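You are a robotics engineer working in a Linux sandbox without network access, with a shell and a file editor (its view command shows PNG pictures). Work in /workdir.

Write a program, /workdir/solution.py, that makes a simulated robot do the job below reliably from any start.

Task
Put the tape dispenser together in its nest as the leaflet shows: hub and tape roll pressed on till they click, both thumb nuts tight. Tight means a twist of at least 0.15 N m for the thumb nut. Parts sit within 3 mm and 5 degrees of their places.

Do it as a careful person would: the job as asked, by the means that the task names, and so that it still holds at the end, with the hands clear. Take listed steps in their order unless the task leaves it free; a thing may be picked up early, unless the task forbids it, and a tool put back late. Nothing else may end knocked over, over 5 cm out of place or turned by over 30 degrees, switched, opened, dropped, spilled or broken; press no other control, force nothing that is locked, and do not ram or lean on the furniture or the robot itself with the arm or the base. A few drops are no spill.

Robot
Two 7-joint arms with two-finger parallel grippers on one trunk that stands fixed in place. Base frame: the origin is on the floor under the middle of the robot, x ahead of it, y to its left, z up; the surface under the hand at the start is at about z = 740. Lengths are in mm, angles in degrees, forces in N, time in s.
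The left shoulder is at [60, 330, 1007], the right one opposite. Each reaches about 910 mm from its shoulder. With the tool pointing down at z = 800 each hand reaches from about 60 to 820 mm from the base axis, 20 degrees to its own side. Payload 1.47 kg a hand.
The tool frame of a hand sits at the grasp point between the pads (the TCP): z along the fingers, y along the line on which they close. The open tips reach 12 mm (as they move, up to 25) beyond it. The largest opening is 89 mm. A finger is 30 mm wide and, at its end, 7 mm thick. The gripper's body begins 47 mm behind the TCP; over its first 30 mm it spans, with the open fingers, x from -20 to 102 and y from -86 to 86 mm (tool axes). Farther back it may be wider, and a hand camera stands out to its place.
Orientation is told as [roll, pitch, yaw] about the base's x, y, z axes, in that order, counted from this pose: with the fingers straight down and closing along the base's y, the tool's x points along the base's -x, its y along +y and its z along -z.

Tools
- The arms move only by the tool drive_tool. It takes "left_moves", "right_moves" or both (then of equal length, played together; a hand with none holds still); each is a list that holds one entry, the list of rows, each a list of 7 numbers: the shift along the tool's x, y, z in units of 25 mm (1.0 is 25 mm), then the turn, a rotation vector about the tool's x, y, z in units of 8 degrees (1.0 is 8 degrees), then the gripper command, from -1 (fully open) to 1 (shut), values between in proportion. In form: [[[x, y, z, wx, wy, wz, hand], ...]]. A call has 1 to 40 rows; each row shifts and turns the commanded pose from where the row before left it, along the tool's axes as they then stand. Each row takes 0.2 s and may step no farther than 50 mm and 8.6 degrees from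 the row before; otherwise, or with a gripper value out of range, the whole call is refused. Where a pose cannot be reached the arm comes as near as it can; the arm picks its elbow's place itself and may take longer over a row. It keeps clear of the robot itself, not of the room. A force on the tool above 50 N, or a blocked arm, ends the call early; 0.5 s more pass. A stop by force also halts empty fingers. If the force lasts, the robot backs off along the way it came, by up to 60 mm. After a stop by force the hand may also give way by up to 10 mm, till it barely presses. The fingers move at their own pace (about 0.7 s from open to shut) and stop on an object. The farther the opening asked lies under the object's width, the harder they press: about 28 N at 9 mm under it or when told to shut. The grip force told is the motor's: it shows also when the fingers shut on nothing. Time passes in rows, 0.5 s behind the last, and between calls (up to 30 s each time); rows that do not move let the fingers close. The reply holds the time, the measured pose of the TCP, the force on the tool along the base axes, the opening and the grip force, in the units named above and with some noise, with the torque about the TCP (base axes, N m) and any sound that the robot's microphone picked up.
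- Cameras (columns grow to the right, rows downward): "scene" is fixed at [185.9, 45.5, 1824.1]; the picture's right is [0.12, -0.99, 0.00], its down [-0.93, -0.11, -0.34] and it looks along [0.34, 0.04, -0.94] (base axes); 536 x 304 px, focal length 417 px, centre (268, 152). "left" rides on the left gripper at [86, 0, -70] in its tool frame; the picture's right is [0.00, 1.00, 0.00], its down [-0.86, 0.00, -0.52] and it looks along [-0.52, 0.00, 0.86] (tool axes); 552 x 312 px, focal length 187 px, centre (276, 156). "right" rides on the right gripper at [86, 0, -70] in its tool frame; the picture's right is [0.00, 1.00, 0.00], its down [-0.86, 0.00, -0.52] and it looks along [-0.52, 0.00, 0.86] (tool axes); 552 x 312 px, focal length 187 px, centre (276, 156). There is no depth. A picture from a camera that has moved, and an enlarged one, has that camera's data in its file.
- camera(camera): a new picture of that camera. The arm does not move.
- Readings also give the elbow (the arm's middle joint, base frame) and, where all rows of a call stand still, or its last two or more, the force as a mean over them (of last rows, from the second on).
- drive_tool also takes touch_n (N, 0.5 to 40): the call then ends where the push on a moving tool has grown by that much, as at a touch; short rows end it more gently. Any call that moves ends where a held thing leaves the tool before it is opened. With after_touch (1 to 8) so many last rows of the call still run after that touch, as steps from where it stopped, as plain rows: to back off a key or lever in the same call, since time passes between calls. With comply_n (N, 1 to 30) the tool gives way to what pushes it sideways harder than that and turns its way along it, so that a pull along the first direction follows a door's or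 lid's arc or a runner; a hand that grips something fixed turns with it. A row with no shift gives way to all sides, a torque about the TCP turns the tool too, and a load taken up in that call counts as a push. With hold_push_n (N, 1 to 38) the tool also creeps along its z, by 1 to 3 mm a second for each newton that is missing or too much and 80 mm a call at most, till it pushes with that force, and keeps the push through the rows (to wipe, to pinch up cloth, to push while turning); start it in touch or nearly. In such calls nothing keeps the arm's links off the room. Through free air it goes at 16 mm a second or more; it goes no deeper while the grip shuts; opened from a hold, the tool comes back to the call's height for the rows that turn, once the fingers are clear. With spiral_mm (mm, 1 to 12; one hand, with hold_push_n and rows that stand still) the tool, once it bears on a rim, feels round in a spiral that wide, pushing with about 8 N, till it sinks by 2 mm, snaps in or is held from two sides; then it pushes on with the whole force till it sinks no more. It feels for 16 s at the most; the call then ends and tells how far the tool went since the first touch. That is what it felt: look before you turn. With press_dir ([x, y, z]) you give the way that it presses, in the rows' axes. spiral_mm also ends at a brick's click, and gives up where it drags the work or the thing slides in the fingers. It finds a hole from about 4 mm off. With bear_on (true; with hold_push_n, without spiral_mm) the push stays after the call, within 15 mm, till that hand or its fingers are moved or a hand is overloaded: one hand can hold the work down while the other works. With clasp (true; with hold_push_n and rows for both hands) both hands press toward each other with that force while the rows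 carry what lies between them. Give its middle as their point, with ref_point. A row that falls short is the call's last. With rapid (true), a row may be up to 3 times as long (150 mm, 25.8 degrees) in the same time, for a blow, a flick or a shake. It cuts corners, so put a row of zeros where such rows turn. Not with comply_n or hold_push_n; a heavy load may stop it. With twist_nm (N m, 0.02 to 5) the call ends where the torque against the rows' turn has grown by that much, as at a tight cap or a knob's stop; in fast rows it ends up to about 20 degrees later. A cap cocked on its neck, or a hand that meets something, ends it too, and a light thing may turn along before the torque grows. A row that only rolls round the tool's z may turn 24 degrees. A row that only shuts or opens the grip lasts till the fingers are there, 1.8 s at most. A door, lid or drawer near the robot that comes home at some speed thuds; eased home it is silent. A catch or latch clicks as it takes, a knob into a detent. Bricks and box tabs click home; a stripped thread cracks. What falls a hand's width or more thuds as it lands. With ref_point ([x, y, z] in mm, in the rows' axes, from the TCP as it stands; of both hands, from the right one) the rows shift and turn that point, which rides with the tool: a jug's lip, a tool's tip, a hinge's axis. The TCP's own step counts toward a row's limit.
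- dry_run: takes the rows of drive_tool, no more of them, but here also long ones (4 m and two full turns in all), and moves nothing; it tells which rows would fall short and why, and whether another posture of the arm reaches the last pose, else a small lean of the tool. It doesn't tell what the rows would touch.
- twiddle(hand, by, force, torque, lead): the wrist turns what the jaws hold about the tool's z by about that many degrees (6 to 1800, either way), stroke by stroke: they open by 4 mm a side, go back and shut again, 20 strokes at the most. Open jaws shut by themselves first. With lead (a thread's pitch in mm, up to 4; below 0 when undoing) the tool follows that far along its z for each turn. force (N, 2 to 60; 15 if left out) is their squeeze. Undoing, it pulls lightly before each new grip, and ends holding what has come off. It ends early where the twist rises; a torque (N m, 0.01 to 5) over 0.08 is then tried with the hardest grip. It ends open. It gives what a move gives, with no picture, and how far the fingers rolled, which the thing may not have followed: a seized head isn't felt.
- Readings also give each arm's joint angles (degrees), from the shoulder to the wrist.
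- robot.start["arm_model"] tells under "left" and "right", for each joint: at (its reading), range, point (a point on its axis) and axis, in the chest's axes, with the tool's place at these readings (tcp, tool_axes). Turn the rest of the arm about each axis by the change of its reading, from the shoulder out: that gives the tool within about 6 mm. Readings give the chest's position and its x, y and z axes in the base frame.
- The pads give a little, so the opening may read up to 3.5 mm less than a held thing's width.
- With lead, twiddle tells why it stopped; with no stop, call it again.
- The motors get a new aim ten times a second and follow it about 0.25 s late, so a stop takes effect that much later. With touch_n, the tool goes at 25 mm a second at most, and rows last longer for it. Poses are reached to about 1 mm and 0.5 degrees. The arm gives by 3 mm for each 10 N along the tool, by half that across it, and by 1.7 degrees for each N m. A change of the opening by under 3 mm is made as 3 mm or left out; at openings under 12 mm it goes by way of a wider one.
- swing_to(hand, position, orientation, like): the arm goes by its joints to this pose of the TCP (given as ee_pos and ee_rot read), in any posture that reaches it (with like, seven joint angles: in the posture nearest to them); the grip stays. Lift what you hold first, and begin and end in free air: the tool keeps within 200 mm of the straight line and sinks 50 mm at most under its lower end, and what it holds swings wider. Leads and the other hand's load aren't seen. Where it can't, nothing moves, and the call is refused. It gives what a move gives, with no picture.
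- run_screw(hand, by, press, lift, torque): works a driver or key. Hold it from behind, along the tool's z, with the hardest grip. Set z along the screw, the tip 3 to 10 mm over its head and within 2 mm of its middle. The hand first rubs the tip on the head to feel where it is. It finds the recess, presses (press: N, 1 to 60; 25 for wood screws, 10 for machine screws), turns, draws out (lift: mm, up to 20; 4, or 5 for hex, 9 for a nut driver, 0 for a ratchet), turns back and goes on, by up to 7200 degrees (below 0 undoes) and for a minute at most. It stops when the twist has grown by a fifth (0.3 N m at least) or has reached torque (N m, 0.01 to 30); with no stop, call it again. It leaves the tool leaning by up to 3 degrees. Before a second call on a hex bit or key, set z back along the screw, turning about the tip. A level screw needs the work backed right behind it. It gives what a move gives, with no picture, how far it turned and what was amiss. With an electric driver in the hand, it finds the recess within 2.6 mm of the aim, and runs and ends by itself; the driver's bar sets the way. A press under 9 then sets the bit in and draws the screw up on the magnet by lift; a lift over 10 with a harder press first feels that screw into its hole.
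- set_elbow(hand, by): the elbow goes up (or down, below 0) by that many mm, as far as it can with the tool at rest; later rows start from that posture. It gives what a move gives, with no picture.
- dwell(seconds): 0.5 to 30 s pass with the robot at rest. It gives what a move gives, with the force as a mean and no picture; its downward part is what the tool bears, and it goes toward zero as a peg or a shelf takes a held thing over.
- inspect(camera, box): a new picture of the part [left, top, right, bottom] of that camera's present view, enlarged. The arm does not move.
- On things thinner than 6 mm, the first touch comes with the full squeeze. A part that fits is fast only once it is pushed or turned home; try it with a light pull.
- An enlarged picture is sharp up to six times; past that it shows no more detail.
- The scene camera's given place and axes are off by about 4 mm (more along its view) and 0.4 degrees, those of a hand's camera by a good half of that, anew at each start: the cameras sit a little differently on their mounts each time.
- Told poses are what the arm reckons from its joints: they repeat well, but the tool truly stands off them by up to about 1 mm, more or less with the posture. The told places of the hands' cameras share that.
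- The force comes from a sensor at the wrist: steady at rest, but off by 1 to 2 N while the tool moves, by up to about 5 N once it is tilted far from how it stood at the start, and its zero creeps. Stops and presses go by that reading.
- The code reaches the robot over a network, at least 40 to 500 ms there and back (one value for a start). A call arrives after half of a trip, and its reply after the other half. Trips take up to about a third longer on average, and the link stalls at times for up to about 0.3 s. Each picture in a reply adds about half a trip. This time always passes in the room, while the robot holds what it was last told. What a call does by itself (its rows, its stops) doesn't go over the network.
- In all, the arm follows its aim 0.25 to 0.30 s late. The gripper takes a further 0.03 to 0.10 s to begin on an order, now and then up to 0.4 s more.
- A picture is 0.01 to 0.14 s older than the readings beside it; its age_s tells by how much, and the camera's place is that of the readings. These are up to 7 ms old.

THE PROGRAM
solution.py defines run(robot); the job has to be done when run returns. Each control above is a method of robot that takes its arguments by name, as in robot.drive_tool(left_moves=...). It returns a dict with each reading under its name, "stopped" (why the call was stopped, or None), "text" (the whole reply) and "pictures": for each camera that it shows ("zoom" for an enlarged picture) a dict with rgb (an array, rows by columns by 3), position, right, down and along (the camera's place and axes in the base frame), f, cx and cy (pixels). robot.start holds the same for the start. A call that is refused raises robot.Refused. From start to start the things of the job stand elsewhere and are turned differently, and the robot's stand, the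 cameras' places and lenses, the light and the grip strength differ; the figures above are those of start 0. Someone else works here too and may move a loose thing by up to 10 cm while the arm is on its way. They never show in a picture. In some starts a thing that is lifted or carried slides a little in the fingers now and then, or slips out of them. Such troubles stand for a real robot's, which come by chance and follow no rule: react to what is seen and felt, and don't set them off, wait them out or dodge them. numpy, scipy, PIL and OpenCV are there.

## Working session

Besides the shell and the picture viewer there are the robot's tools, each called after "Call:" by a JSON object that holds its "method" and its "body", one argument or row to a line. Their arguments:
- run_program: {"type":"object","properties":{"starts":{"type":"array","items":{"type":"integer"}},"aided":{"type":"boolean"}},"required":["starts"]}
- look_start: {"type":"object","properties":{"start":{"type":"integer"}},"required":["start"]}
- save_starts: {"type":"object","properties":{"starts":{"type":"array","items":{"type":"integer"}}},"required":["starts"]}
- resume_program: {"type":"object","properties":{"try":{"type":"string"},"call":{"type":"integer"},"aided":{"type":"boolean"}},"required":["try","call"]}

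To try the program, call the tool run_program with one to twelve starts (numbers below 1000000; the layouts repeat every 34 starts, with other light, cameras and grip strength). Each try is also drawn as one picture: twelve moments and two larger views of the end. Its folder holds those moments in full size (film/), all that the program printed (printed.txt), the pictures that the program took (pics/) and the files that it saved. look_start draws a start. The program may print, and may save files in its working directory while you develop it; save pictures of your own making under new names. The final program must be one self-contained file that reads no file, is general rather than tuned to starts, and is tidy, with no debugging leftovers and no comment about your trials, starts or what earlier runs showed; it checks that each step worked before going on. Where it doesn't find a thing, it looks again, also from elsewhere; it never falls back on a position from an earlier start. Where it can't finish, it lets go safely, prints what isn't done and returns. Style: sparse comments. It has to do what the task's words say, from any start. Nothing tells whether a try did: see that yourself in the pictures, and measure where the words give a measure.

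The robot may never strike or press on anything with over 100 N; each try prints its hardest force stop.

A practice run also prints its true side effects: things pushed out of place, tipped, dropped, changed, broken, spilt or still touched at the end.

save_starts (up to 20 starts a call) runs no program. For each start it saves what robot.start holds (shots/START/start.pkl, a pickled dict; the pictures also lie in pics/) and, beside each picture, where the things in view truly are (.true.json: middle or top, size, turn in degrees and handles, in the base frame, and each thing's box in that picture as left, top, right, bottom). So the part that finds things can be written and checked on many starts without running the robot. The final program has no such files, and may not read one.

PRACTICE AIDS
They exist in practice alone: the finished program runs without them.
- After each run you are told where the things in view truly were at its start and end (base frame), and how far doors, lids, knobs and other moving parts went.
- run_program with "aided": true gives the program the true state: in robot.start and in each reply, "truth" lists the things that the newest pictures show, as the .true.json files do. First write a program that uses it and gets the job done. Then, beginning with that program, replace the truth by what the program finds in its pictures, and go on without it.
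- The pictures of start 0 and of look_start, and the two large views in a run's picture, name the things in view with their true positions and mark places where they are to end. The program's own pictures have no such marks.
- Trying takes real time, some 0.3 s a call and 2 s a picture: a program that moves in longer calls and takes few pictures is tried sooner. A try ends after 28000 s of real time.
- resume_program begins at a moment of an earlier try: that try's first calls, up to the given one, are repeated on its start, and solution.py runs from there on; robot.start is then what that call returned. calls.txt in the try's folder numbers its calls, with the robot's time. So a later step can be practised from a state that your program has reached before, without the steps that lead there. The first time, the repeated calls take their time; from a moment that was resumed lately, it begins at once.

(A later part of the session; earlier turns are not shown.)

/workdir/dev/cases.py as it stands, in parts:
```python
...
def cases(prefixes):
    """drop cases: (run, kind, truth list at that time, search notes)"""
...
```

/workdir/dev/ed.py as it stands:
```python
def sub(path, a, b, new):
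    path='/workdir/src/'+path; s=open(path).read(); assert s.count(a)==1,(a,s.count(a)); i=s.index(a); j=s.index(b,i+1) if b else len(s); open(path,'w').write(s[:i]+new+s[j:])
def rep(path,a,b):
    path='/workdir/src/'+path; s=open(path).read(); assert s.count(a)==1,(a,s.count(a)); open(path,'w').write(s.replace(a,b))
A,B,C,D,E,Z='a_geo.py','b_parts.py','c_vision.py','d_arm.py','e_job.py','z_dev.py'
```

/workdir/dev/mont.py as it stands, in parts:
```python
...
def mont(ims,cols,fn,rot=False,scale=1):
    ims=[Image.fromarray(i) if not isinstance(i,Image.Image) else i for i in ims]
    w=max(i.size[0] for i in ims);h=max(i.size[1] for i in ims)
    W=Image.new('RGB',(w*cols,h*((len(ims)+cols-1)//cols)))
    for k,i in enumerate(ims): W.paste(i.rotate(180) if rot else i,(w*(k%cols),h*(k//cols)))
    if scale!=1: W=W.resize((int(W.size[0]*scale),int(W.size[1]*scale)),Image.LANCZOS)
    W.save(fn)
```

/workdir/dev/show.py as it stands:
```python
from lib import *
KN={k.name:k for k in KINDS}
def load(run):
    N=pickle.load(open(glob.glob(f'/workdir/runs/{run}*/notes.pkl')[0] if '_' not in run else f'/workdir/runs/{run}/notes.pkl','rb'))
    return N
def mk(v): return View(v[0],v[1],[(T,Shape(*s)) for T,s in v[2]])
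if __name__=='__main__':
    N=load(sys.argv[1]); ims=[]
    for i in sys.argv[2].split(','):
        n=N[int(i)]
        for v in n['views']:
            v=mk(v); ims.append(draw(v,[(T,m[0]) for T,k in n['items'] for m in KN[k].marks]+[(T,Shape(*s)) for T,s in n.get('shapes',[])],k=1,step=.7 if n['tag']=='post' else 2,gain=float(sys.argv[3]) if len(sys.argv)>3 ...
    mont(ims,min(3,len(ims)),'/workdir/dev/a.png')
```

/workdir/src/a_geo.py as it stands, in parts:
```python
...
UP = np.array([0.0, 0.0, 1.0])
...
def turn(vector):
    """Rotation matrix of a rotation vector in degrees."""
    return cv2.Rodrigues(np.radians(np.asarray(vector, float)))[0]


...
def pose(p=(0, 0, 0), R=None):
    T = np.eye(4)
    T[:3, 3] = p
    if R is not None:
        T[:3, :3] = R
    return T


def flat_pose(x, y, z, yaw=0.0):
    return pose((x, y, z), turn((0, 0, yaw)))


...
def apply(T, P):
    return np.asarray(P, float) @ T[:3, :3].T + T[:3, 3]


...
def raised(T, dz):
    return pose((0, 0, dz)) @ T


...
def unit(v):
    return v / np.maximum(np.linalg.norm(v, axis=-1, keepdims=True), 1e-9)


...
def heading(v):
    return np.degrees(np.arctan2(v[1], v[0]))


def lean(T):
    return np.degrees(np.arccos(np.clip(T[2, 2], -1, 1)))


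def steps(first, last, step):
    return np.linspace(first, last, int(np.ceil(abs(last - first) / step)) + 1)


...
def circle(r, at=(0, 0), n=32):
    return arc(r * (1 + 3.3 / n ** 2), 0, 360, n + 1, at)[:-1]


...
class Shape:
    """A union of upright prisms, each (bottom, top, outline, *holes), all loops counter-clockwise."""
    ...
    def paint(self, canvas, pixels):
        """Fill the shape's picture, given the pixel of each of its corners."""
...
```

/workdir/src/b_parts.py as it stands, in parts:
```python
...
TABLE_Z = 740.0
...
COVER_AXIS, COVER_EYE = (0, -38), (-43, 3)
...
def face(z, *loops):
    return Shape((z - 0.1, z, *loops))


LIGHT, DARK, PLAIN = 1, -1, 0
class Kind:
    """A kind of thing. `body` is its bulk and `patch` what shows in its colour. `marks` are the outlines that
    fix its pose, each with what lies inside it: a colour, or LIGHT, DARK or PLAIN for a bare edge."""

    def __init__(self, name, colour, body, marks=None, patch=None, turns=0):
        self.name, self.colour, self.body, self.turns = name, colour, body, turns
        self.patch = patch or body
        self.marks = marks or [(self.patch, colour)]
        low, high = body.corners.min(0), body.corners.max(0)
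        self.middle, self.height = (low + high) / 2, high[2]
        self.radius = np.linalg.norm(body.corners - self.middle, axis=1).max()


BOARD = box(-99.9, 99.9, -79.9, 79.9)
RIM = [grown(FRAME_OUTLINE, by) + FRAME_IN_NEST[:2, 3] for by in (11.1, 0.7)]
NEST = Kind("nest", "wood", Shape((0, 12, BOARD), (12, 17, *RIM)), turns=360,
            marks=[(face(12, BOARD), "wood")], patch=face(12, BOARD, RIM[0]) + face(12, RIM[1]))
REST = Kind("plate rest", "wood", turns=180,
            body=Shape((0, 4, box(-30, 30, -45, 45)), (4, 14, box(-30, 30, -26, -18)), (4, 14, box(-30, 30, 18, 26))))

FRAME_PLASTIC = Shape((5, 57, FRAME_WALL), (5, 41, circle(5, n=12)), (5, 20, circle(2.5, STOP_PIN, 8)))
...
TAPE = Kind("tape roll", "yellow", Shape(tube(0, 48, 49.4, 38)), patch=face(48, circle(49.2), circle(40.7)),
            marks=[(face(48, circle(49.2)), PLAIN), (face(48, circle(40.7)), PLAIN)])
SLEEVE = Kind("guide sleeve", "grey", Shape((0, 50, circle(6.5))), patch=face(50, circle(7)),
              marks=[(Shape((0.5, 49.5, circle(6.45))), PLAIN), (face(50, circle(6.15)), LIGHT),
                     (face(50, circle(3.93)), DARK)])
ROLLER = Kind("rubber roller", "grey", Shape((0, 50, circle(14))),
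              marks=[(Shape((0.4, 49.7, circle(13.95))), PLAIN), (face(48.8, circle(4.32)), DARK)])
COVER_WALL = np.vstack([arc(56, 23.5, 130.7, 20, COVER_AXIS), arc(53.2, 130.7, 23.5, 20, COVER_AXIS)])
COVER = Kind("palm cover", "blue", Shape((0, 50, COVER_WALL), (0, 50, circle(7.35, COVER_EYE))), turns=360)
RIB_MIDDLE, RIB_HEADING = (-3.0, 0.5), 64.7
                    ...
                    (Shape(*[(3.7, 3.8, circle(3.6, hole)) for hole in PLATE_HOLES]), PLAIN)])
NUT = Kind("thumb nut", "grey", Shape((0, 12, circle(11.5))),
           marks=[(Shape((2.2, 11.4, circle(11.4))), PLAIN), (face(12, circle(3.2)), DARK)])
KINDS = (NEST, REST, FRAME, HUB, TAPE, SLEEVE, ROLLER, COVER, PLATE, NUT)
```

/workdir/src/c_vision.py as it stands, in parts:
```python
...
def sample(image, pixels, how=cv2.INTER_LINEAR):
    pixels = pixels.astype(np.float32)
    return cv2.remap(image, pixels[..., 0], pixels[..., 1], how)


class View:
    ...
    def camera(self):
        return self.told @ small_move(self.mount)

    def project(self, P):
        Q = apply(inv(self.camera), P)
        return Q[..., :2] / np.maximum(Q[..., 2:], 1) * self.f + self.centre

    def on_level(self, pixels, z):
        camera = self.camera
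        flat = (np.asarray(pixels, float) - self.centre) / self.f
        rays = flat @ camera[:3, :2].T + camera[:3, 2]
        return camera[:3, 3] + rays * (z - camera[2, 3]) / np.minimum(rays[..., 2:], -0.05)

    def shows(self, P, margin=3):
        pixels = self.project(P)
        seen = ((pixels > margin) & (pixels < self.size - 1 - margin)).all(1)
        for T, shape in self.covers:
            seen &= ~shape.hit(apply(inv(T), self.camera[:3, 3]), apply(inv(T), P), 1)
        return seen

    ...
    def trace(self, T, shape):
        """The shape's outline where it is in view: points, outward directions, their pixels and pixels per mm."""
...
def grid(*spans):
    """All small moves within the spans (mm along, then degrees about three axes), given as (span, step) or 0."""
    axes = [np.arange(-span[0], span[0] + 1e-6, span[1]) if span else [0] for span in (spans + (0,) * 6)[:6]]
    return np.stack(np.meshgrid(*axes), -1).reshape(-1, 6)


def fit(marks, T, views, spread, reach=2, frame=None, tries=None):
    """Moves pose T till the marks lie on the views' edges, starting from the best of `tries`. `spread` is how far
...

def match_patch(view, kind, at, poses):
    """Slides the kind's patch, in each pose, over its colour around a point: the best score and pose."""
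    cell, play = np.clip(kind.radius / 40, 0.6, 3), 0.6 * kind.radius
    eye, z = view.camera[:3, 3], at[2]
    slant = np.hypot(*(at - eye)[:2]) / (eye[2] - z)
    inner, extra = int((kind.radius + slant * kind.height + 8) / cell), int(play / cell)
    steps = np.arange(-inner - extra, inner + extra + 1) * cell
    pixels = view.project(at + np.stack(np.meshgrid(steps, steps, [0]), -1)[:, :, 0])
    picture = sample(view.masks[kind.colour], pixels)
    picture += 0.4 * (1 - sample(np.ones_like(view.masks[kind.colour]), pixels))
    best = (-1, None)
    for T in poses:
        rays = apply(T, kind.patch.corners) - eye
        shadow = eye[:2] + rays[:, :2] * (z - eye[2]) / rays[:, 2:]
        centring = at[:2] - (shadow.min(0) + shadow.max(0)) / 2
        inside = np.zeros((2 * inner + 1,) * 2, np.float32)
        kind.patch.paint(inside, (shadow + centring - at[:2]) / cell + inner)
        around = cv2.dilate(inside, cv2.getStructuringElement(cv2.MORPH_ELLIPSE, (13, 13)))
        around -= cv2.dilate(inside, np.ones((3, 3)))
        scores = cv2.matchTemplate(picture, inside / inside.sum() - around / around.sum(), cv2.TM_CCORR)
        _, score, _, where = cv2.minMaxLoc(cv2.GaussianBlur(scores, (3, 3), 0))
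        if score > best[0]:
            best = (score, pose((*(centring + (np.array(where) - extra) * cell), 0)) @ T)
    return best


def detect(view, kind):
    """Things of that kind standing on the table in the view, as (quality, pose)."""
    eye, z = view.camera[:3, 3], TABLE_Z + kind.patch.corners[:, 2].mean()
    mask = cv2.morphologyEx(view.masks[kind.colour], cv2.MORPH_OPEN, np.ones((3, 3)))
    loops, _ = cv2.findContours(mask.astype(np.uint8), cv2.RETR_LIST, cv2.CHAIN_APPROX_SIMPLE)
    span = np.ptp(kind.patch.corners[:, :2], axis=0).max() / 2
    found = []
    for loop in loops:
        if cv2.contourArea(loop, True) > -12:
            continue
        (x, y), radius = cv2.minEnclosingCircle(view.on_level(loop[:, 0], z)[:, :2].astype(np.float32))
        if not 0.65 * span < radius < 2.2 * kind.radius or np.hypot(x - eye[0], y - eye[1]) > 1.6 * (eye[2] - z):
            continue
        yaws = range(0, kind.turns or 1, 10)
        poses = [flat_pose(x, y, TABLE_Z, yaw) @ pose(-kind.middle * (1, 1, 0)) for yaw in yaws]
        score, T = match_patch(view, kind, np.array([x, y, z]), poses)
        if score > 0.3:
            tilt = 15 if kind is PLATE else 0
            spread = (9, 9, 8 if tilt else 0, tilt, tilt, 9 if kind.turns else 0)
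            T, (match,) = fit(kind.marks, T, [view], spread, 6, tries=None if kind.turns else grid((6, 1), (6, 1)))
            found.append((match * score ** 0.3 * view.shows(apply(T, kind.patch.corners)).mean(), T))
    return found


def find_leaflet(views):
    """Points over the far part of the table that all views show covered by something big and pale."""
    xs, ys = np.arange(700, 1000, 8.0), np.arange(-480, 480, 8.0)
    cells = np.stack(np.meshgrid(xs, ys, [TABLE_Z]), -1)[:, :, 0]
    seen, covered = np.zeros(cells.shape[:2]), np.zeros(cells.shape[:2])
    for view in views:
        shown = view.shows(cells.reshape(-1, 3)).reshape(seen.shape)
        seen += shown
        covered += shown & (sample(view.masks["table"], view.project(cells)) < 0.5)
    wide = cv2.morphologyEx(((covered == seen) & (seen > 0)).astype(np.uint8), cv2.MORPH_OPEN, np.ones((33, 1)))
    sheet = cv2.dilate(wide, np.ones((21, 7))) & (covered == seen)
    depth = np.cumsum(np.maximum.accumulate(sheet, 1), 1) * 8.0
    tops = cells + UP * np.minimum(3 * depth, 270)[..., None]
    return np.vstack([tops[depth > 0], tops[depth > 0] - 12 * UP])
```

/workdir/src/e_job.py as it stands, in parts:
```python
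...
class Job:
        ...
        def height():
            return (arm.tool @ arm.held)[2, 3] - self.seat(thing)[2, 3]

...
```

View /workdir/dev/a.png

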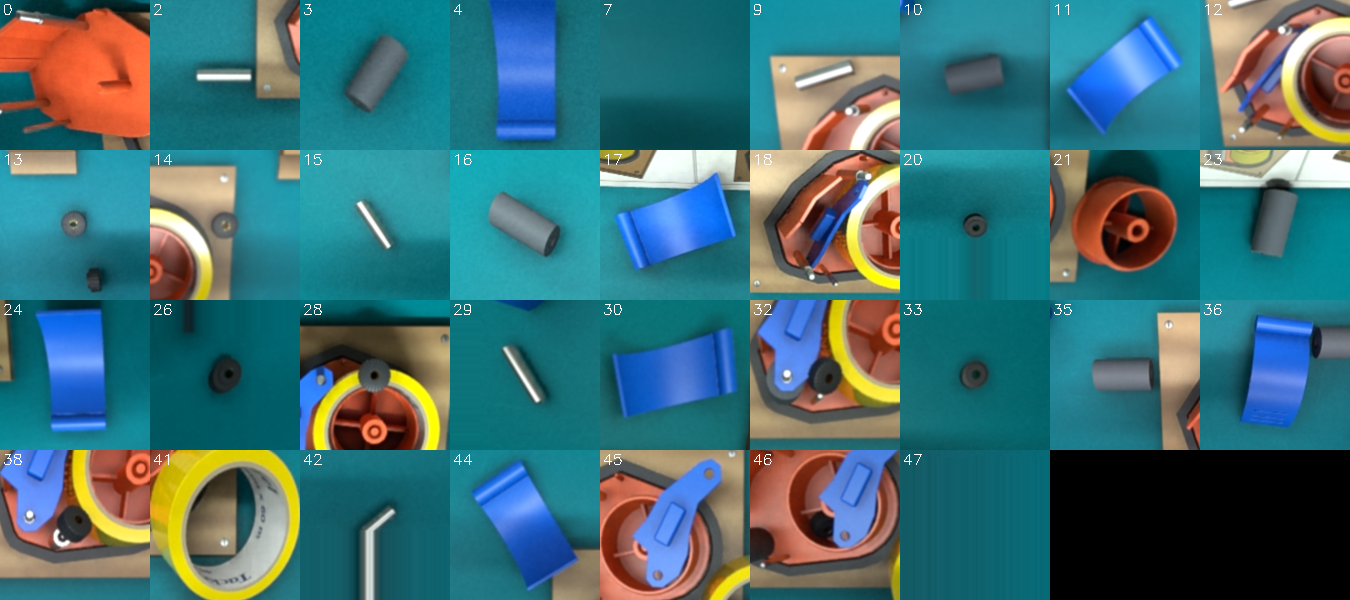

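```bash
cd /workdir/dev && grep "truth thumb" ../runs/020_start51/log.txt | head -8; cat > /tmp/e1.py <<'EOF'
from ed import *
rep(B,'''    fix its pose, each with what lies inside it: a colour, or LIGHT, DARK or PLAIN for a bare edge."""

    def __init__(self, name, colour, body, marks=None, patch=None, turns=0):
        self.name, self.colour, self.body, self.turns = name, colour, body, turns
''','''    fix its pose, each with what lies inside it: a colour, or LIGHT, DARK or PLAIN for a bare edge. It looks the
    same every `turns` degrees (0 if round), and `falls` are the ways it lies when toppled."""

    def __init__(self, name, colour, body, marks=None, patch=None, turns=0, falls=()):
        self.name, self.colour, self.body, self.turns = name, colour, body, turns
        self.rests = [np.eye(3), *map(turn, falls)]
''')
rep(B,'''        self.radius = np.linalg.norm(body.corners - self.middle, axis=1).max()
''','''        self.radius = np.linalg.norm(body.corners - self.middle, axis=1).max()

    def lying(self, rest, at, yaw):
        """Its pose on the table, turned by `rest` and then by `yaw`, with its middle over `at`."""
        R = turn(yaw * UP) @ rest
        return pose((*(at - R @ self.middle)[:2], TABLE_Z - (self.body.corners @ R[2]).min()), R)

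    def marks_at(self, T):
        return self.marks if lean(T) < 55 else self.marks[:1]
''')
rep(B,'patch=face(50, circle(7)),\n','patch=face(50, circle(7)), falls=[(0, 90, 0)],\n')
rep(B,'Shape((0, 50, circle(14))),\n','Shape((0, 50, circle(14))), falls=[(0, 90, 0)],\n')
rep(B,'circle(7.35, COVER_EYE))), turns=360)','circle(7.35, COVER_EYE))), turns=360,\n             falls=[(-90, 0, 0)])')
rep(B,'Shape((0, 12, circle(11.5))),\n','Shape((0, 12, circle(11.5))), falls=[(0, 90, 0)],\n')
sub(C,'def match_patch','    cell, play','''def match_patch(view, mask, kind, patch, at, poses):
    """Slides the patch, in each pose, over the mask around a point: the best score and pose."""
''')
rep(C,'''    picture = sample(view.masks[kind.colour], pixels)
    picture += 0.4 * (1 - sample(np.ones_like(view.masks[kind.colour]), pixels))
''','''    picture = sample(mask - 0.4, pixels) + 0.4
''')
rep(C,'''    steps = np.arange(-inner - extra, inner + extra + 1) * cell
    pixels = view.project(at + np.stack(np.meshgrid(steps, steps, [0]), -1)[:, :, 0])''','''    offsets = np.arange(-inner - extra, inner + extra + 1) * cell
    pixels = view.project(at + np.stack(np.meshgrid(offsets, offsets, [0]), -1)[:, :, 0])''')
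rep(C,'rays = apply(T, kind.patch.corners) - eye','rays = apply(T, patch.corners) - eye')
rep(C,'kind.patch.paint(inside','patch.paint(inside')
rep(C,'''        yaws = range(0, kind.turns or 1, 10)
        poses = [flat_pose(x, y, TABLE_Z, yaw) @ pose(-kind.middle * (1, 1, 0)) for yaw in yaws]
        score, T = match_patch(view, kind, np.array([x, y, z]), poses)
''','''        at = np.array([x, y, z])
        poses = [kind.lying(np.eye(3), at, yaw) for yaw in range(0, kind.turns or 1, 10)]
        score, T = match_patch(view, view.masks[kind.colour], kind, kind.patch, at, poses)
''')
rep(C,'def find_leaflet','''def fit_freely(kind, T, views, spread):
    """Fits a part that may lean, by rounds of random tries that close in on it."""
    rng = np.random.default_rng(0)
    for scale in (1, 0.6, 0.3):
        T, match = fit(kind.marks_at(T), T, views, spread, 3, pose(apply(T, kind.middle)),
                       rng.normal(size=(2000, 6)) * rng.random((2000, 1)) * spread * 2 * scale)
    return T, match


def blobs(view, mask, kind):
    """Points just over the table behind which the mask has a blob of about that kind's size, the clearest first."""
    size = 0.5 * kind.radius * view.f / (view.camera[2, 3] - TABLE_Z)
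    response = cv2.GaussianBlur(mask, (0, 0), size * (1.4 if kind is TAPE else 1))
    response -= 0.7 * cv2.GaussianBlur(mask, (0, 0), 2.5 * size)
    v, u = np.nonzero((response == cv2.dilate(response, np.ones((15, 15)))) & (response > 0.1))
    order = np.argsort(-response[v, u])
    return view.on_level(np.c_[u, v][order], TABLE_Z + min(kind.middle[2], 0.5 * kind.radius))


def detect_fallen(views, kind, others, leaflet):
    """Parts of that kind in the last view that lie any way up or on other things, as (quality, pose).
    The earlier views tell their height. `others` are the (pose, shape) of like colour that are known."""
    view, found = views[-1], []
    known = np.zeros(view.size[::-1], np.float32)
    for T, shape in others + view.covers:
        shape.paint(known, view.project(apply(T, shape.corners)))
    mask = view.masks[kind.colour] * (1 - cv2.dilate(known, np.ones((5, 5))))
    spots = [at for at in blobs(view, mask, kind) if np.linalg.norm((leaflet - at)[:, :2], axis=1).min(initial=99) > 6]
    for at, rest in product(spots[:3], kind.rests):
        patch = kind.patch if rest[2, 2] > 0.9 else kind.body
        yaws = range(0, kind.turns or (1 if rest[2, 2] > 0.9 else 180), 10)
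        score, T = match_patch(view, mask, kind, patch, at, [kind.lying(rest, at, yaw) for yaw in yaws])
        middle = apply(T, kind.middle)
        seeing = [v for v in views if v.shows(middle[None], 10)[0]][-4:]
        if score < 0.2 or len(seeing) < 2:
            continue
        ray = np.r_[unit(view.camera[:3, 3] - middle), 0, 0, 0]
        tries = np.vstack([grid((3, 1.5), (3, 1.5)) + s * ray for s in range(0, 100, 3)])
        T, _ = fit(kind.marks_at(T), T, seeing, (4, 4, 10, 0, 0, 5), 3, pose(middle), tries)
        T, match = fit_freely(kind, T, seeing, np.array([3, 3, 6, 15, 15, 5]))
        inside = [sample(v.masks[kind.colour], v.project(P - 1.5 * N)[None]).mean()
                  for v in seeing for P, N, _, _ in [v.trace(T, patch)] if len(P)]
        found.append((match.mean(), np.mean(inside or 0), score, T))
    return found


def find_leaflet''')
EOF
PYTHONPATH=. python /tmp/e1.py; cat > t7.py <<'EOF'
from cases import *
from multiprocessing import Pool
CS=cases(['020'])
def one(i):
    c=CS[i]; kind=c['kind']; t=np.array(c['truth'])
    if len(c['notes'])<3: return ''
    sv=load(c['run'])[0]; leaf=find_leaflet([mk(v) for v in sv['views'][:8]])
    views=[]; good=[]; bad=[]; t0=time.time()
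    for k,n in enumerate(c['notes'][:20]):
        views.append(mk(n['views'][0]))
        others=[(T,KN[q].body) for T,q in n['items'] if KN[q].colour==kind.colour]
        if kind.colour=='grey': others+=[(T,Shape((12,17,*RIM))) for T,q in n['items'] if q=='nest']
        for m,ins,s,T in detect_fallen(views,kind,others,leaf):
            d=apply(T,kind.middle)-t[:3]; l=lean(T); dl=min(abs(l-t[3]),abs(180-l-t[3]))
            (good if np.linalg.norm(d)<9 and dl<15 else bad).append((k,m,ins,s,np.linalg.norm(d),d[2],l))
    f=lambda g:'v%d m%.2f i%.2f s%.2f d%.0f z%.0f l%.0f'%g
    return '%d %s %s %.0fs GOOD(%d) %s BAD %s'%(i,kind.name.split()[-1],t[2:4],time.time()-t0,len(good),' ; '.join(map(f,good[:2])),' ; '.join(map(f,sorted(bad,key=lambda g:-g[1]*g[2]**.5)[:2])))
if __name__=='__main__':
    cv2.setNumThreads(1)
    with Pool() as p:
        for r in p.map(one,[int(a) for a in sys.argv[1:]] or range(len(CS)),1):
            if r: print(r)
EOF
nproc; OMP_NUM_THREADS=1 OPENBLAS_NUM_THREADS=1 timeout 560 python t7.py
```

```text
  truth thumb nut (618.0, -140.0, 746.0) tilt 0 yaw -159.0
  truth thumb nut (647.0, -254.0, 746.0) tilt 0 yaw 59.0
  truth thumb nut (568.0, -173.0, 752.0) tilt 90 yaw -174.0
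  truth thumb nut (647.0, -255.0, 746.0) tilt 0 yaw 58.0
  truth thumb nut (647.0, -255.0, 758.0) tilt 0 yaw 58.0
  truth thumb nut (621.0, -156.0, 746.0) tilt 0 yaw 68.0
  truth thumb nut (621.0, -156.0, 757.0) tilt 0 yaw 68.0
  truth thumb nut (625.0, -51.0, 758.0) tilt 0 yaw 71.0
2
2 sleeve [747  90] 6s GOOD(2) v1 m0.58 i0.53 s0.66 d2 z1 l92 ; v2 m0.68 i0.44 s0.59 d1 z-0 l95 BAD v3 m0.59 i0.46 s0.50 d3 z2 l105 ; v1 m0.41 i0.22 s0.43 d88 z44 l8
3 roller [754  90] 4s GOOD(1) v2 m0.76 i0.21 s0.77 d1 z0 l91 BAD v4 m0.37 i0.40 s0.26 d288 z-3 l65 ; v3 m0.28 i0.35 s0.22 d279 z14 l8
4 cover [757  90] 4s GOOD(4) v1 m0.85 i1.00 s0.97 d0 z0 l90 ; v3 m0.84 i1.00 s0.96 d1 z1 l88 BAD v3 m0.35 i0.99 s0.59 d5 z3 l22 ; v1 m0.34 i0.94 s0.49 d10 z9 l41
9 sleeve [759  90] 7s GOOD(3) v2 m0.79 i0.62 s0.77 d1 z-1 l92 ; v4 m0.79 i0.74 s0.90 d1 z-1 l92 BAD v2 m0.49 i0.21 s0.56 d48 z48 l6 ; v1 m0.29 i0.47 s0.82 d270 z-3 l25
10 roller [754  90] 5s GOOD(3) v1 m0.86 i0.59 s0.84 d0 z0 l91 ; v2 m0.87 i0.49 s0.78 d0 z0 l89 BAD v1 m0.46 i0.56 s0.50 d14 z3 l22 ; v2 m0.43 i0.39 s0.81 d19 z15 l9
11 cover [758  90] 5s GOOD(5) v1 m0.89 i1.00 s0.93 d1 z-0 l90 ; v2 m0.89 i1.00 s0.69 d1 z-0 l89 BAD v2 m0.30 i0.62 s0.47 d40 z27 l80 ; v1 m0.28 i0.61 s0.48 d67 z53 l77
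12 plate [775  90] 2s GOOD(0)  BAD v3 m0.54 i0.31 s0.28 d22 z-18 l72 ; v3 m0.27 i0.96 s0.47 d250 z-13 l44
13 nut [746   0] 7s GOOD(0)  BAD v1 m0.61 i0.37 s0.47 d351 z3 l71 ; v3 m0.71 i0.10 s0.59 d55 z5 l90
14 nut [758   0] 11s GOOD(0)  BAD v3 m0.51 i0.77 s0.68 d136 z6 l98 ; v2 m0.52 i0.66 s0.69 d135 z-5 l96
15 sleeve [747  90] 8s GOOD(1) v4 m0.67 i0.26 s0.59 d2 z2 l102 BAD v3 m0.48 i0.17 s0.55 d284 z61 l77 ; v3 m0.38 i0.14 s0.21 d110 z3 l89
16 roller [754  90] 3s GOOD(3) v1 m0.84 i0.26 s0.77 d2 z1 l90 ; v3 m0.81 i0.25 s0.78 d2 z1 l90 BAD v1 m0.25 i0.50 s0.42 d15 z0 l15 ; v4 m0.26 i0.37 s0.73 d25 z23 l17
17 cover [758  90] 1s GOOD(1) v4 m0.87 i1.00 s0.92 d2 z1 l90 BAD v4 m0.08 i0.35 s0.52 d82 z56 l10
18 plate [791  90] 2s GOOD(0)  BAD v2 m0.37 i0.75 s0.57 d212 z-56 l72 ; v3 m0.48 i0.35 s0.24 d16 z-5 l60
23 roller [754  90] 1s GOOD(1) v2 m0.84 i0.62 s0.70 d1 z0 l89 BAD v2 m0.20 i0.39 s0.40 d19 z14 l25
24 cover [758  90] 4s GOOD(4) v2 m0.68 i0.82 s0.91 d4 z3 l90 ; v3 m0.89 i1.00 s0.52 d1 z0 l88 BAD v4 m0.58 i0.95 s0.45 d6 z-5 l33 ; v2 m0.53 i0.83 s0.46 d14 z-12 l35
28 nut [814   0] 4s GOOD(0)  BAD v4 m0.38 i0.32 s0.64 d36 z-30 l88 ; v4 m0.28 i0.34 s0.52 d60 z-49 l8
29 sleeve [747  90] 4s GOOD(1) v1 m0.70 i0.45 s0.62 d3 z-3 l93 BAD v2 m0.70 i0.46 s0.30 d4 z1 l107 ; v2 m0.20 i0.12 s0.51 d71 z49 l33
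30 cover [757  90] 3s GOOD(3) v1 m0.90 i1.00 s0.94 d1 z1 l90 ; v3 m0.90 i1.00 s0.95 d1 z0 l90 BAD v3 m0.28 i0.82 s0.47 d7 z-5 l57 ; v1 m0.20 i0.83 s0.47 d9 z9 l12
32 nut [809  38] 5s GOOD(2) v1 m0.71 i0.52 s0.41 d1 z-0 l41 ; v1 m0.71 i0.52 s0.52 d1 z-0 l42 BAD v5 m0.56 i0.49 s0.37 d236 z-56 l67 ; v1 m0.55 i0.49 s0.27 d250 z-65 l58
33 nut [746 180] 1s GOOD(0)  BAD v5 m0.43 i0.02 s0.23 d348 z9 l91
35 roller [754  90] 4s GOOD(4) v1 m0.85 i0.84 s0.86 d1 z0 l91 ; v2 m0.85 i0.85 s0.47 d1 z0 l91 BAD v3 m0.37 i0.67 s0.69 d5 z-4 l27 ; v4 m0.33 i0.66 s0.43 d22 z20 l34
36 cover [751  90] 4s GOOD(1) v3 m0.57 i0.83 s0.78 d3 z3 l99 BAD v2 m0.67 i0.73 s0.87 d22 z20 l67 ; v2 m0.45 i0.84 s0.48 d24 z22 l55
41 roll [788  35] 0s GOOD(0)  BAD 
42 sleeve [747  90] 8s GOOD(0)  BAD v5 m0.58 i0.54 s0.29 d236 z11 l30 ; v2 m0.30 i0.76 s0.27 d148 z25 l39
44 cover [758  90] 4s GOOD(4) v1 m0.85 i1.00 s0.64 d2 z-1 l91 ; v2 m0.87 i1.00 s0.75 d1 z0 l90 BAD v2 m0.38 i0.67 s0.60 d30 z25 l27 ; v5 m0.31 i0.76 s0.55 d16 z12 l11
45 plate [803   1] 4s GOOD(3) v1 m0.91 i0.99 s0.68 d1 z-0 l2 ; v2 m0.91 i0.99 s0.64 d1 z-1 l3 BAD v1 m0.20 i0.84 s0.53 d203 z-46 l14 ; v5 m0.26 i0.44 s0.27 d43 z-36 l17
46 nut [770 128] 7s GOOD(0)  BAD v3 m0.47 i0.39 s0.55 d109 z40 l89 ; v3 m0.32 i0.54 s0.52 d134 z-18 l80
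47 nut [  6 180] 6s GOOD(0)  BAD v5 m0.55 i0.40 s0.55 d1096 z807 l78 ; v5 m0.33 i0.49 s0.50 d1086 z751 l78
```

```bash
cd /workdir/dev && cat > t8.py <<'EOF'
from cases import *
CS=cases(['020']); ims=[]
for i in map(int,sys.argv[1:]):
    c=CS[i]; kind=c['kind']; t=np.array(c['truth']); row=[]
    for n in c['notes']:
        v=mk(n['views'][0])
        if not v.shows(t[None,:3])[0] or len(row)>=8: continue
        u=tuple(map(float,v.project(t[:3])))
        row+=[cv2.getRectSubPix(np.clip(v.rgb*1.2,0,255).astype(np.uint8),(150,120),u), cv2.getRectSubPix(np.dstack([v.masks[kind.colour]*255]*3).astype(np.uint8),(150,120),u)]
    print(i,len(c['notes']),len(row)//2)
    ims+=row+[np.zeros((120,150,3),np.uint8)]*(8-len(row))
mont(ims,8,'a.png')
EOF
python t8.py 13 14 28 41 15 3
```

```text
13 6 4
14 6 2
28 6 2
41 3 2
15 6 2
3 6 2
```

View /workdir/dev/a.png

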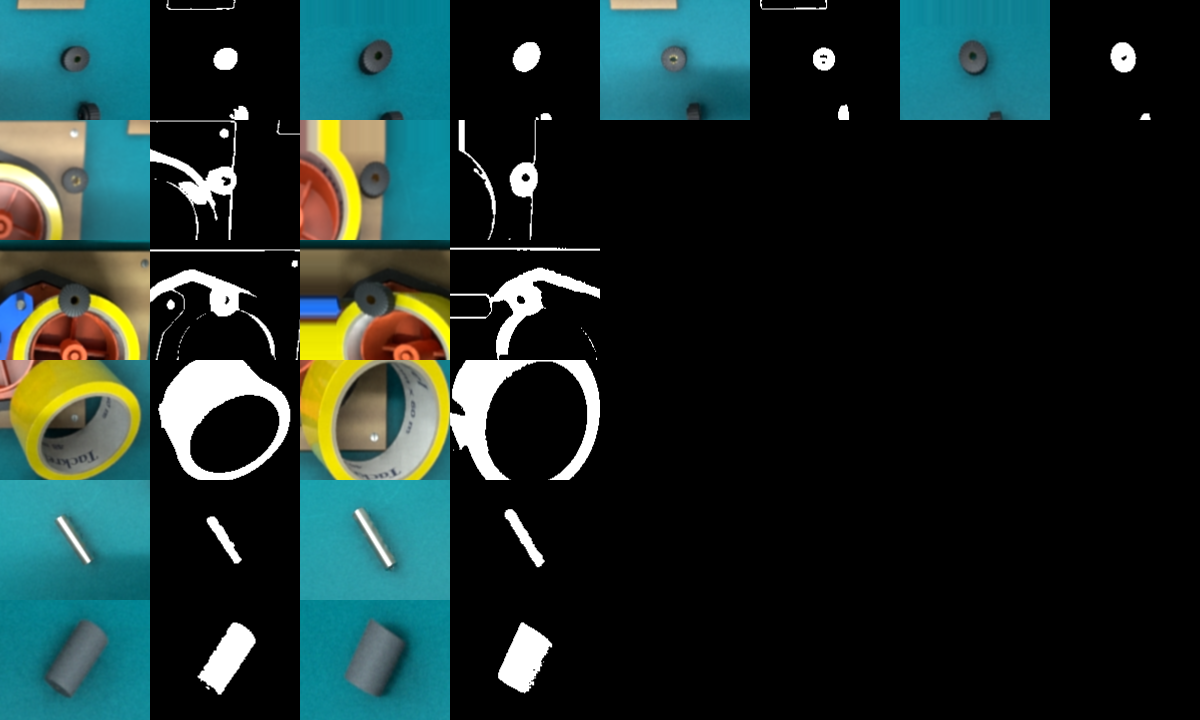

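```bash
cd /workdir/dev && cp -r ../src /tmp/src_bak1 && cat > /tmp/e2.py <<'EOF'
from ed import *
rep(A,'def steps(first','''def toppled(T):
    return lean(T) > 55


def angle_between(A, B):
    return np.degrees(np.arccos(np.clip(((A[:3, :3] * B[:3, :3]).sum() - 1) / 2, -1, 1)))


def distance_to(points, p):
    """The least distance, seen from above, from p to the points."""
    return np.linalg.norm(np.reshape(points, (-1, 3))[:, :2] - p[:2], axis=1).min(initial=np.inf)


def steps(first''')
rep(B,'return self.marks if lean(T) < 55 else self.marks[:1]','return self.marks[:1] if toppled(T) else self.marks')
rep(B,'(face(48, circle(40.7)), PLAIN)])','(face(48, circle(40.7)), PLAIN)], falls=[(0, 15, 0), (0, 32, 0)])')
rep(B,'are the ways it lies when toppled','are the ways it lies after a fall')
sub(C,'def fit_freely','def find_leaflet','''def fit_freely(kind, T, views):
    """Fits a part that may lie anyhow, by random tries that close in on it. Flat on the table or on the nest's
    board is preferred. Gives the quality and the pose."""
    rng, spread, marks = np.random.default_rng(0), np.array([3, 3, 6, 15, 15, 5]), kind.marks_at(T)
    for scale in (2, 1.2, 0.6):
        tries = rng.normal(size=(2000, 6)) * rng.random((2000, 1)) * spread * scale
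        T, match = fit(marks, T, views, spread, 3, pose(apply(T, kind.middle)), tries)
    middle, options = apply(T, kind.middle), [(match.mean() - 0.08, T)]
    rest, axis = (kind.rests[-1], 2) if toppled(T) else (kind.rests[0], 0)
    flat = kind.lying(rest, middle, heading(T[:, axis]) - heading(rest[:, axis]))
    for floor in (0, 12):
        T, match = fit(marks, raised(flat, floor), views, (2, 2, 0, 0, 0, 3), 2, pose(middle), grid((2, 1), (2, 1)))
        options.append((match.mean(), T))
    quality, T = max(options, key=lambda option: option[0])
    points = apply(T, kind.patch.points)
    colour = np.mean([sample(view.masks[kind.colour], view.project(points)[None]) for view in views])
    return quality * min(5 * colour, 1) * (points[:, 2].min() > TABLE_Z - 6), T


def blobs(view, mask, kind):
    """Points just over the table behind which the mask has a blob of about that kind's size, the clearest first."""
    size = (0.75 if kind is TAPE else 0.45) * kind.radius * view.f / (view.camera[2, 3] - TABLE_Z)
    near, far = (cv2.GaussianBlur(mask, (0, 0), k * size, borderType=cv2.BORDER_CONSTANT) for k in (1, 2.5))
    response = near - 0.7 * far
    v, u = np.nonzero((response == cv2.dilate(response, np.ones((15, 15)))) & (response > 0.06))
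    order = np.argsort(-response[v, u])
    return view.on_level(np.c_[u, v][order], TABLE_Z + min(kind.middle[2], 0.5 * kind.radius))


def detect_fallen(views, kind, others, leaflet):
    """Parts of that kind in the last view that lie any way up or on other things, as (quality, pose).
    The earlier views tell their height. `others` are the known (pose, shape) of like colour."""
    view, found = views[-1], []
    known = np.zeros(view.size[::-1], np.float32)
    for T, shape in others:
        shape.paint(known, view.project(apply(T, shape.corners)))
    mask = view.masks[kind.colour] * (1 - 0.7 * cv2.dilate(known, np.ones((3, 3))))
    spots = [at for at in blobs(view, mask, kind) if distance_to(leaflet, at) > 6 and view.shows(at[None])[0]]
    for at, rest in product(spots[:4], kind.rests):
        patch, span = (kind.patch, kind.turns or 1) if rest is kind.rests[0] else (kind.body, 360)
        score, T = match_patch(view, mask, kind, patch, at, [kind.lying(rest, at, yaw) for yaw in range(0, span, 10)])
        middle = apply(T, kind.middle)
        seeing = [other for other in views if other.shows(middle[None], 10)[0]][-4:]
        if score > 0.25 and len(seeing) > 1:
            ray = np.r_[unit(view.camera[:3, 3] - middle), 0, 0, 0]
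            tries = np.vstack([grid((4.5, 1.5), (4.5, 1.5)) + s * ray for s in range(0, 100, 3)])
            T, _ = fit(kind.marks_at(T), T, seeing, (4, 4, 10, 0, 0, 5), 3, pose(middle), tries)
            found.append(fit_freely(kind, T, seeing))
    return found


''')
EOF
PYTHONPATH=. python /tmp/e2.py; sed -i 's/for m,ins,s,T in detect_fallen/for m,T in detect_fallen/; s/(k,m,ins,s,np/(k,m,np/; s/ i%.2f s%.2f//; s/-g\[1\]\*g\[2\]\*\*.5/-g[1]/; s/if len(c\[.notes.\])<3: return/if len(c["notes"])<2 or i in (12,13,18,33,46,36,42): return/; s/for k,n in enumerate(c\[.notes.\]\[:20\])/for k,n in enumerate(c["notes"][:6])/' t7.py;  OMP_NUM_THREADS=1 OPENBLAS_NUM_THREADS=1 timeout 560 python t7.py
```

```text
2 sleeve [747  90] 15s GOOD(3) v1 m0.65 d1 z-0 l90 ; v2 m0.63 d1 z-0 l90 BAD v2 m0.34 d148 z-0 l90 ; v2 m0.22 d144 z30 l0
3 roller [754  90] 5s GOOD(1) v2 m0.75 d0 z0 l90 BAD v4 m0.15 d276 z24 l12 ; v5 m0.12 d276 z0 l90
4 cover [757  90] 5s GOOD(4) v1 m0.85 d0 z0 l90 ; v3 m0.84 d0 z0 l90 BAD v4 m0.23 d23 z20 l0 ; v5 m0.21 d11 z8 l0
7 nut [758   0] 0s GOOD(0)  BAD 
9 sleeve [759  90] 13s GOOD(3) v2 m0.79 d1 z-0 l90 ; v4 m0.78 d1 z-0 l90 BAD v2 m0.37 d50 z49 l6 ; v4 m0.24 d25 z6 l0
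10 roller [754  90] 7s GOOD(3) v1 m0.85 d0 z0 l90 ; v2 m0.87 d0 z0 l90 BAD v3 m0.46 d139 z0 l90 ; v3 m0.34 d129 z22 l8
11 cover [758  90] 6s GOOD(5) v1 m0.81 d1 z-0 l90 ; v2 m0.81 d1 z-0 l89 BAD v3 m0.23 d28 z18 l43 ; v2 m0.19 d42 z32 l73
14 nut [758   0] 18s GOOD(0)  BAD v1 m0.86 d136 z-12 l0 ; v1 m0.62 d136 z-9 l31
15 sleeve [747  90] 11s GOOD(1) v4 m0.62 d1 z-0 l90 BAD v1 m0.24 d155 z30 l0 ; v2 m0.16 d240 z55 l56
16 roller [754  90] 5s GOOD(3) v1 m0.83 d1 z0 l90 ; v3 m0.79 d1 z0 l90 BAD v4 m0.20 d16 z11 l0 ; v3 m0.14 d15 z11 l0
17 cover [758  90] 2s GOOD(1) v4 m0.79 d2 z1 l90 BAD v2 m0.34 d11 z7 l0 ; v4 m0.04 d61 z19 l0
23 roller [754  90] 4s GOOD(1) v2 m0.85 d1 z0 l90 BAD v2 m0.11 d24 z20 l30
24 cover [758  90] 6s GOOD(4) v2 m0.60 d4 z3 l90 ; v3 m0.81 d1 z0 l89 BAD v3 m0.07 d26 z16 l18 ; v5 m0.05 d77 z7 l0
28 nut [814   0] 5s GOOD(0)  BAD v1 m0.42 d38 z-31 l101 ; v4 m0.30 d36 z-30 l93
29 sleeve [747  90] 6s GOOD(2) v1 m0.00 d2 z-1 l101 ; v2 m0.68 d1 z1 l101 BAD v2 m0.10 d47 z18 l0 ; v4 m0.08 d210 z32 l14
30 cover [757  90] 4s GOOD(3) v1 m0.90 d0 z0 l90 ; v3 m0.89 d0 z0 l90 BAD v1 m0.19 d20 z20 l0 ; v5 m0.13 d33 z20 l0
32 nut [809  38] 7s GOOD(1) v1 m0.63 d1 z-0 l41 BAD v1 m0.55 d246 z-61 l62 ; v2 m0.48 d238 z-57 l63
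35 roller [754  90] 6s GOOD(4) v1 m0.86 d1 z0 l90 ; v2 m0.86 d1 z0 l90 BAD v3 m0.27 d18 z11 l0 ; v4 m0.26 d24 z23 l0
38 nut [812  40] 3s GOOD(0)  BAD v1 m0.46 d60 z-11 l77 ; v1 m0.39 d130 z-54 l0
41 roll [788  35] 2s GOOD(2) v2 m0.88 d0 z0 l34 ; v2 m0.88 d1 z0 l34 BAD 
44 cover [758  90] 5s GOOD(4) v1 m0.77 d2 z-1 l91 ; v2 m0.79 d1 z0 l90 BAD v5 m0.23 d16 z12 l11 ; v3 m0.13 d36 z19 l0
45 plate [803   1] 5s GOOD(3) v1 m0.83 d1 z-0 l2 ; v2 m0.83 d1 z-1 l3 BAD v5 m0.25 d49 z-44 l0 ; v2 m0.16 d196 z-57 l0
47 nut [  6 180] 9s GOOD(0)  BAD v1 m0.48 d1130 z774 l96 ; v5 m0.47 d1097 z807 l78
```

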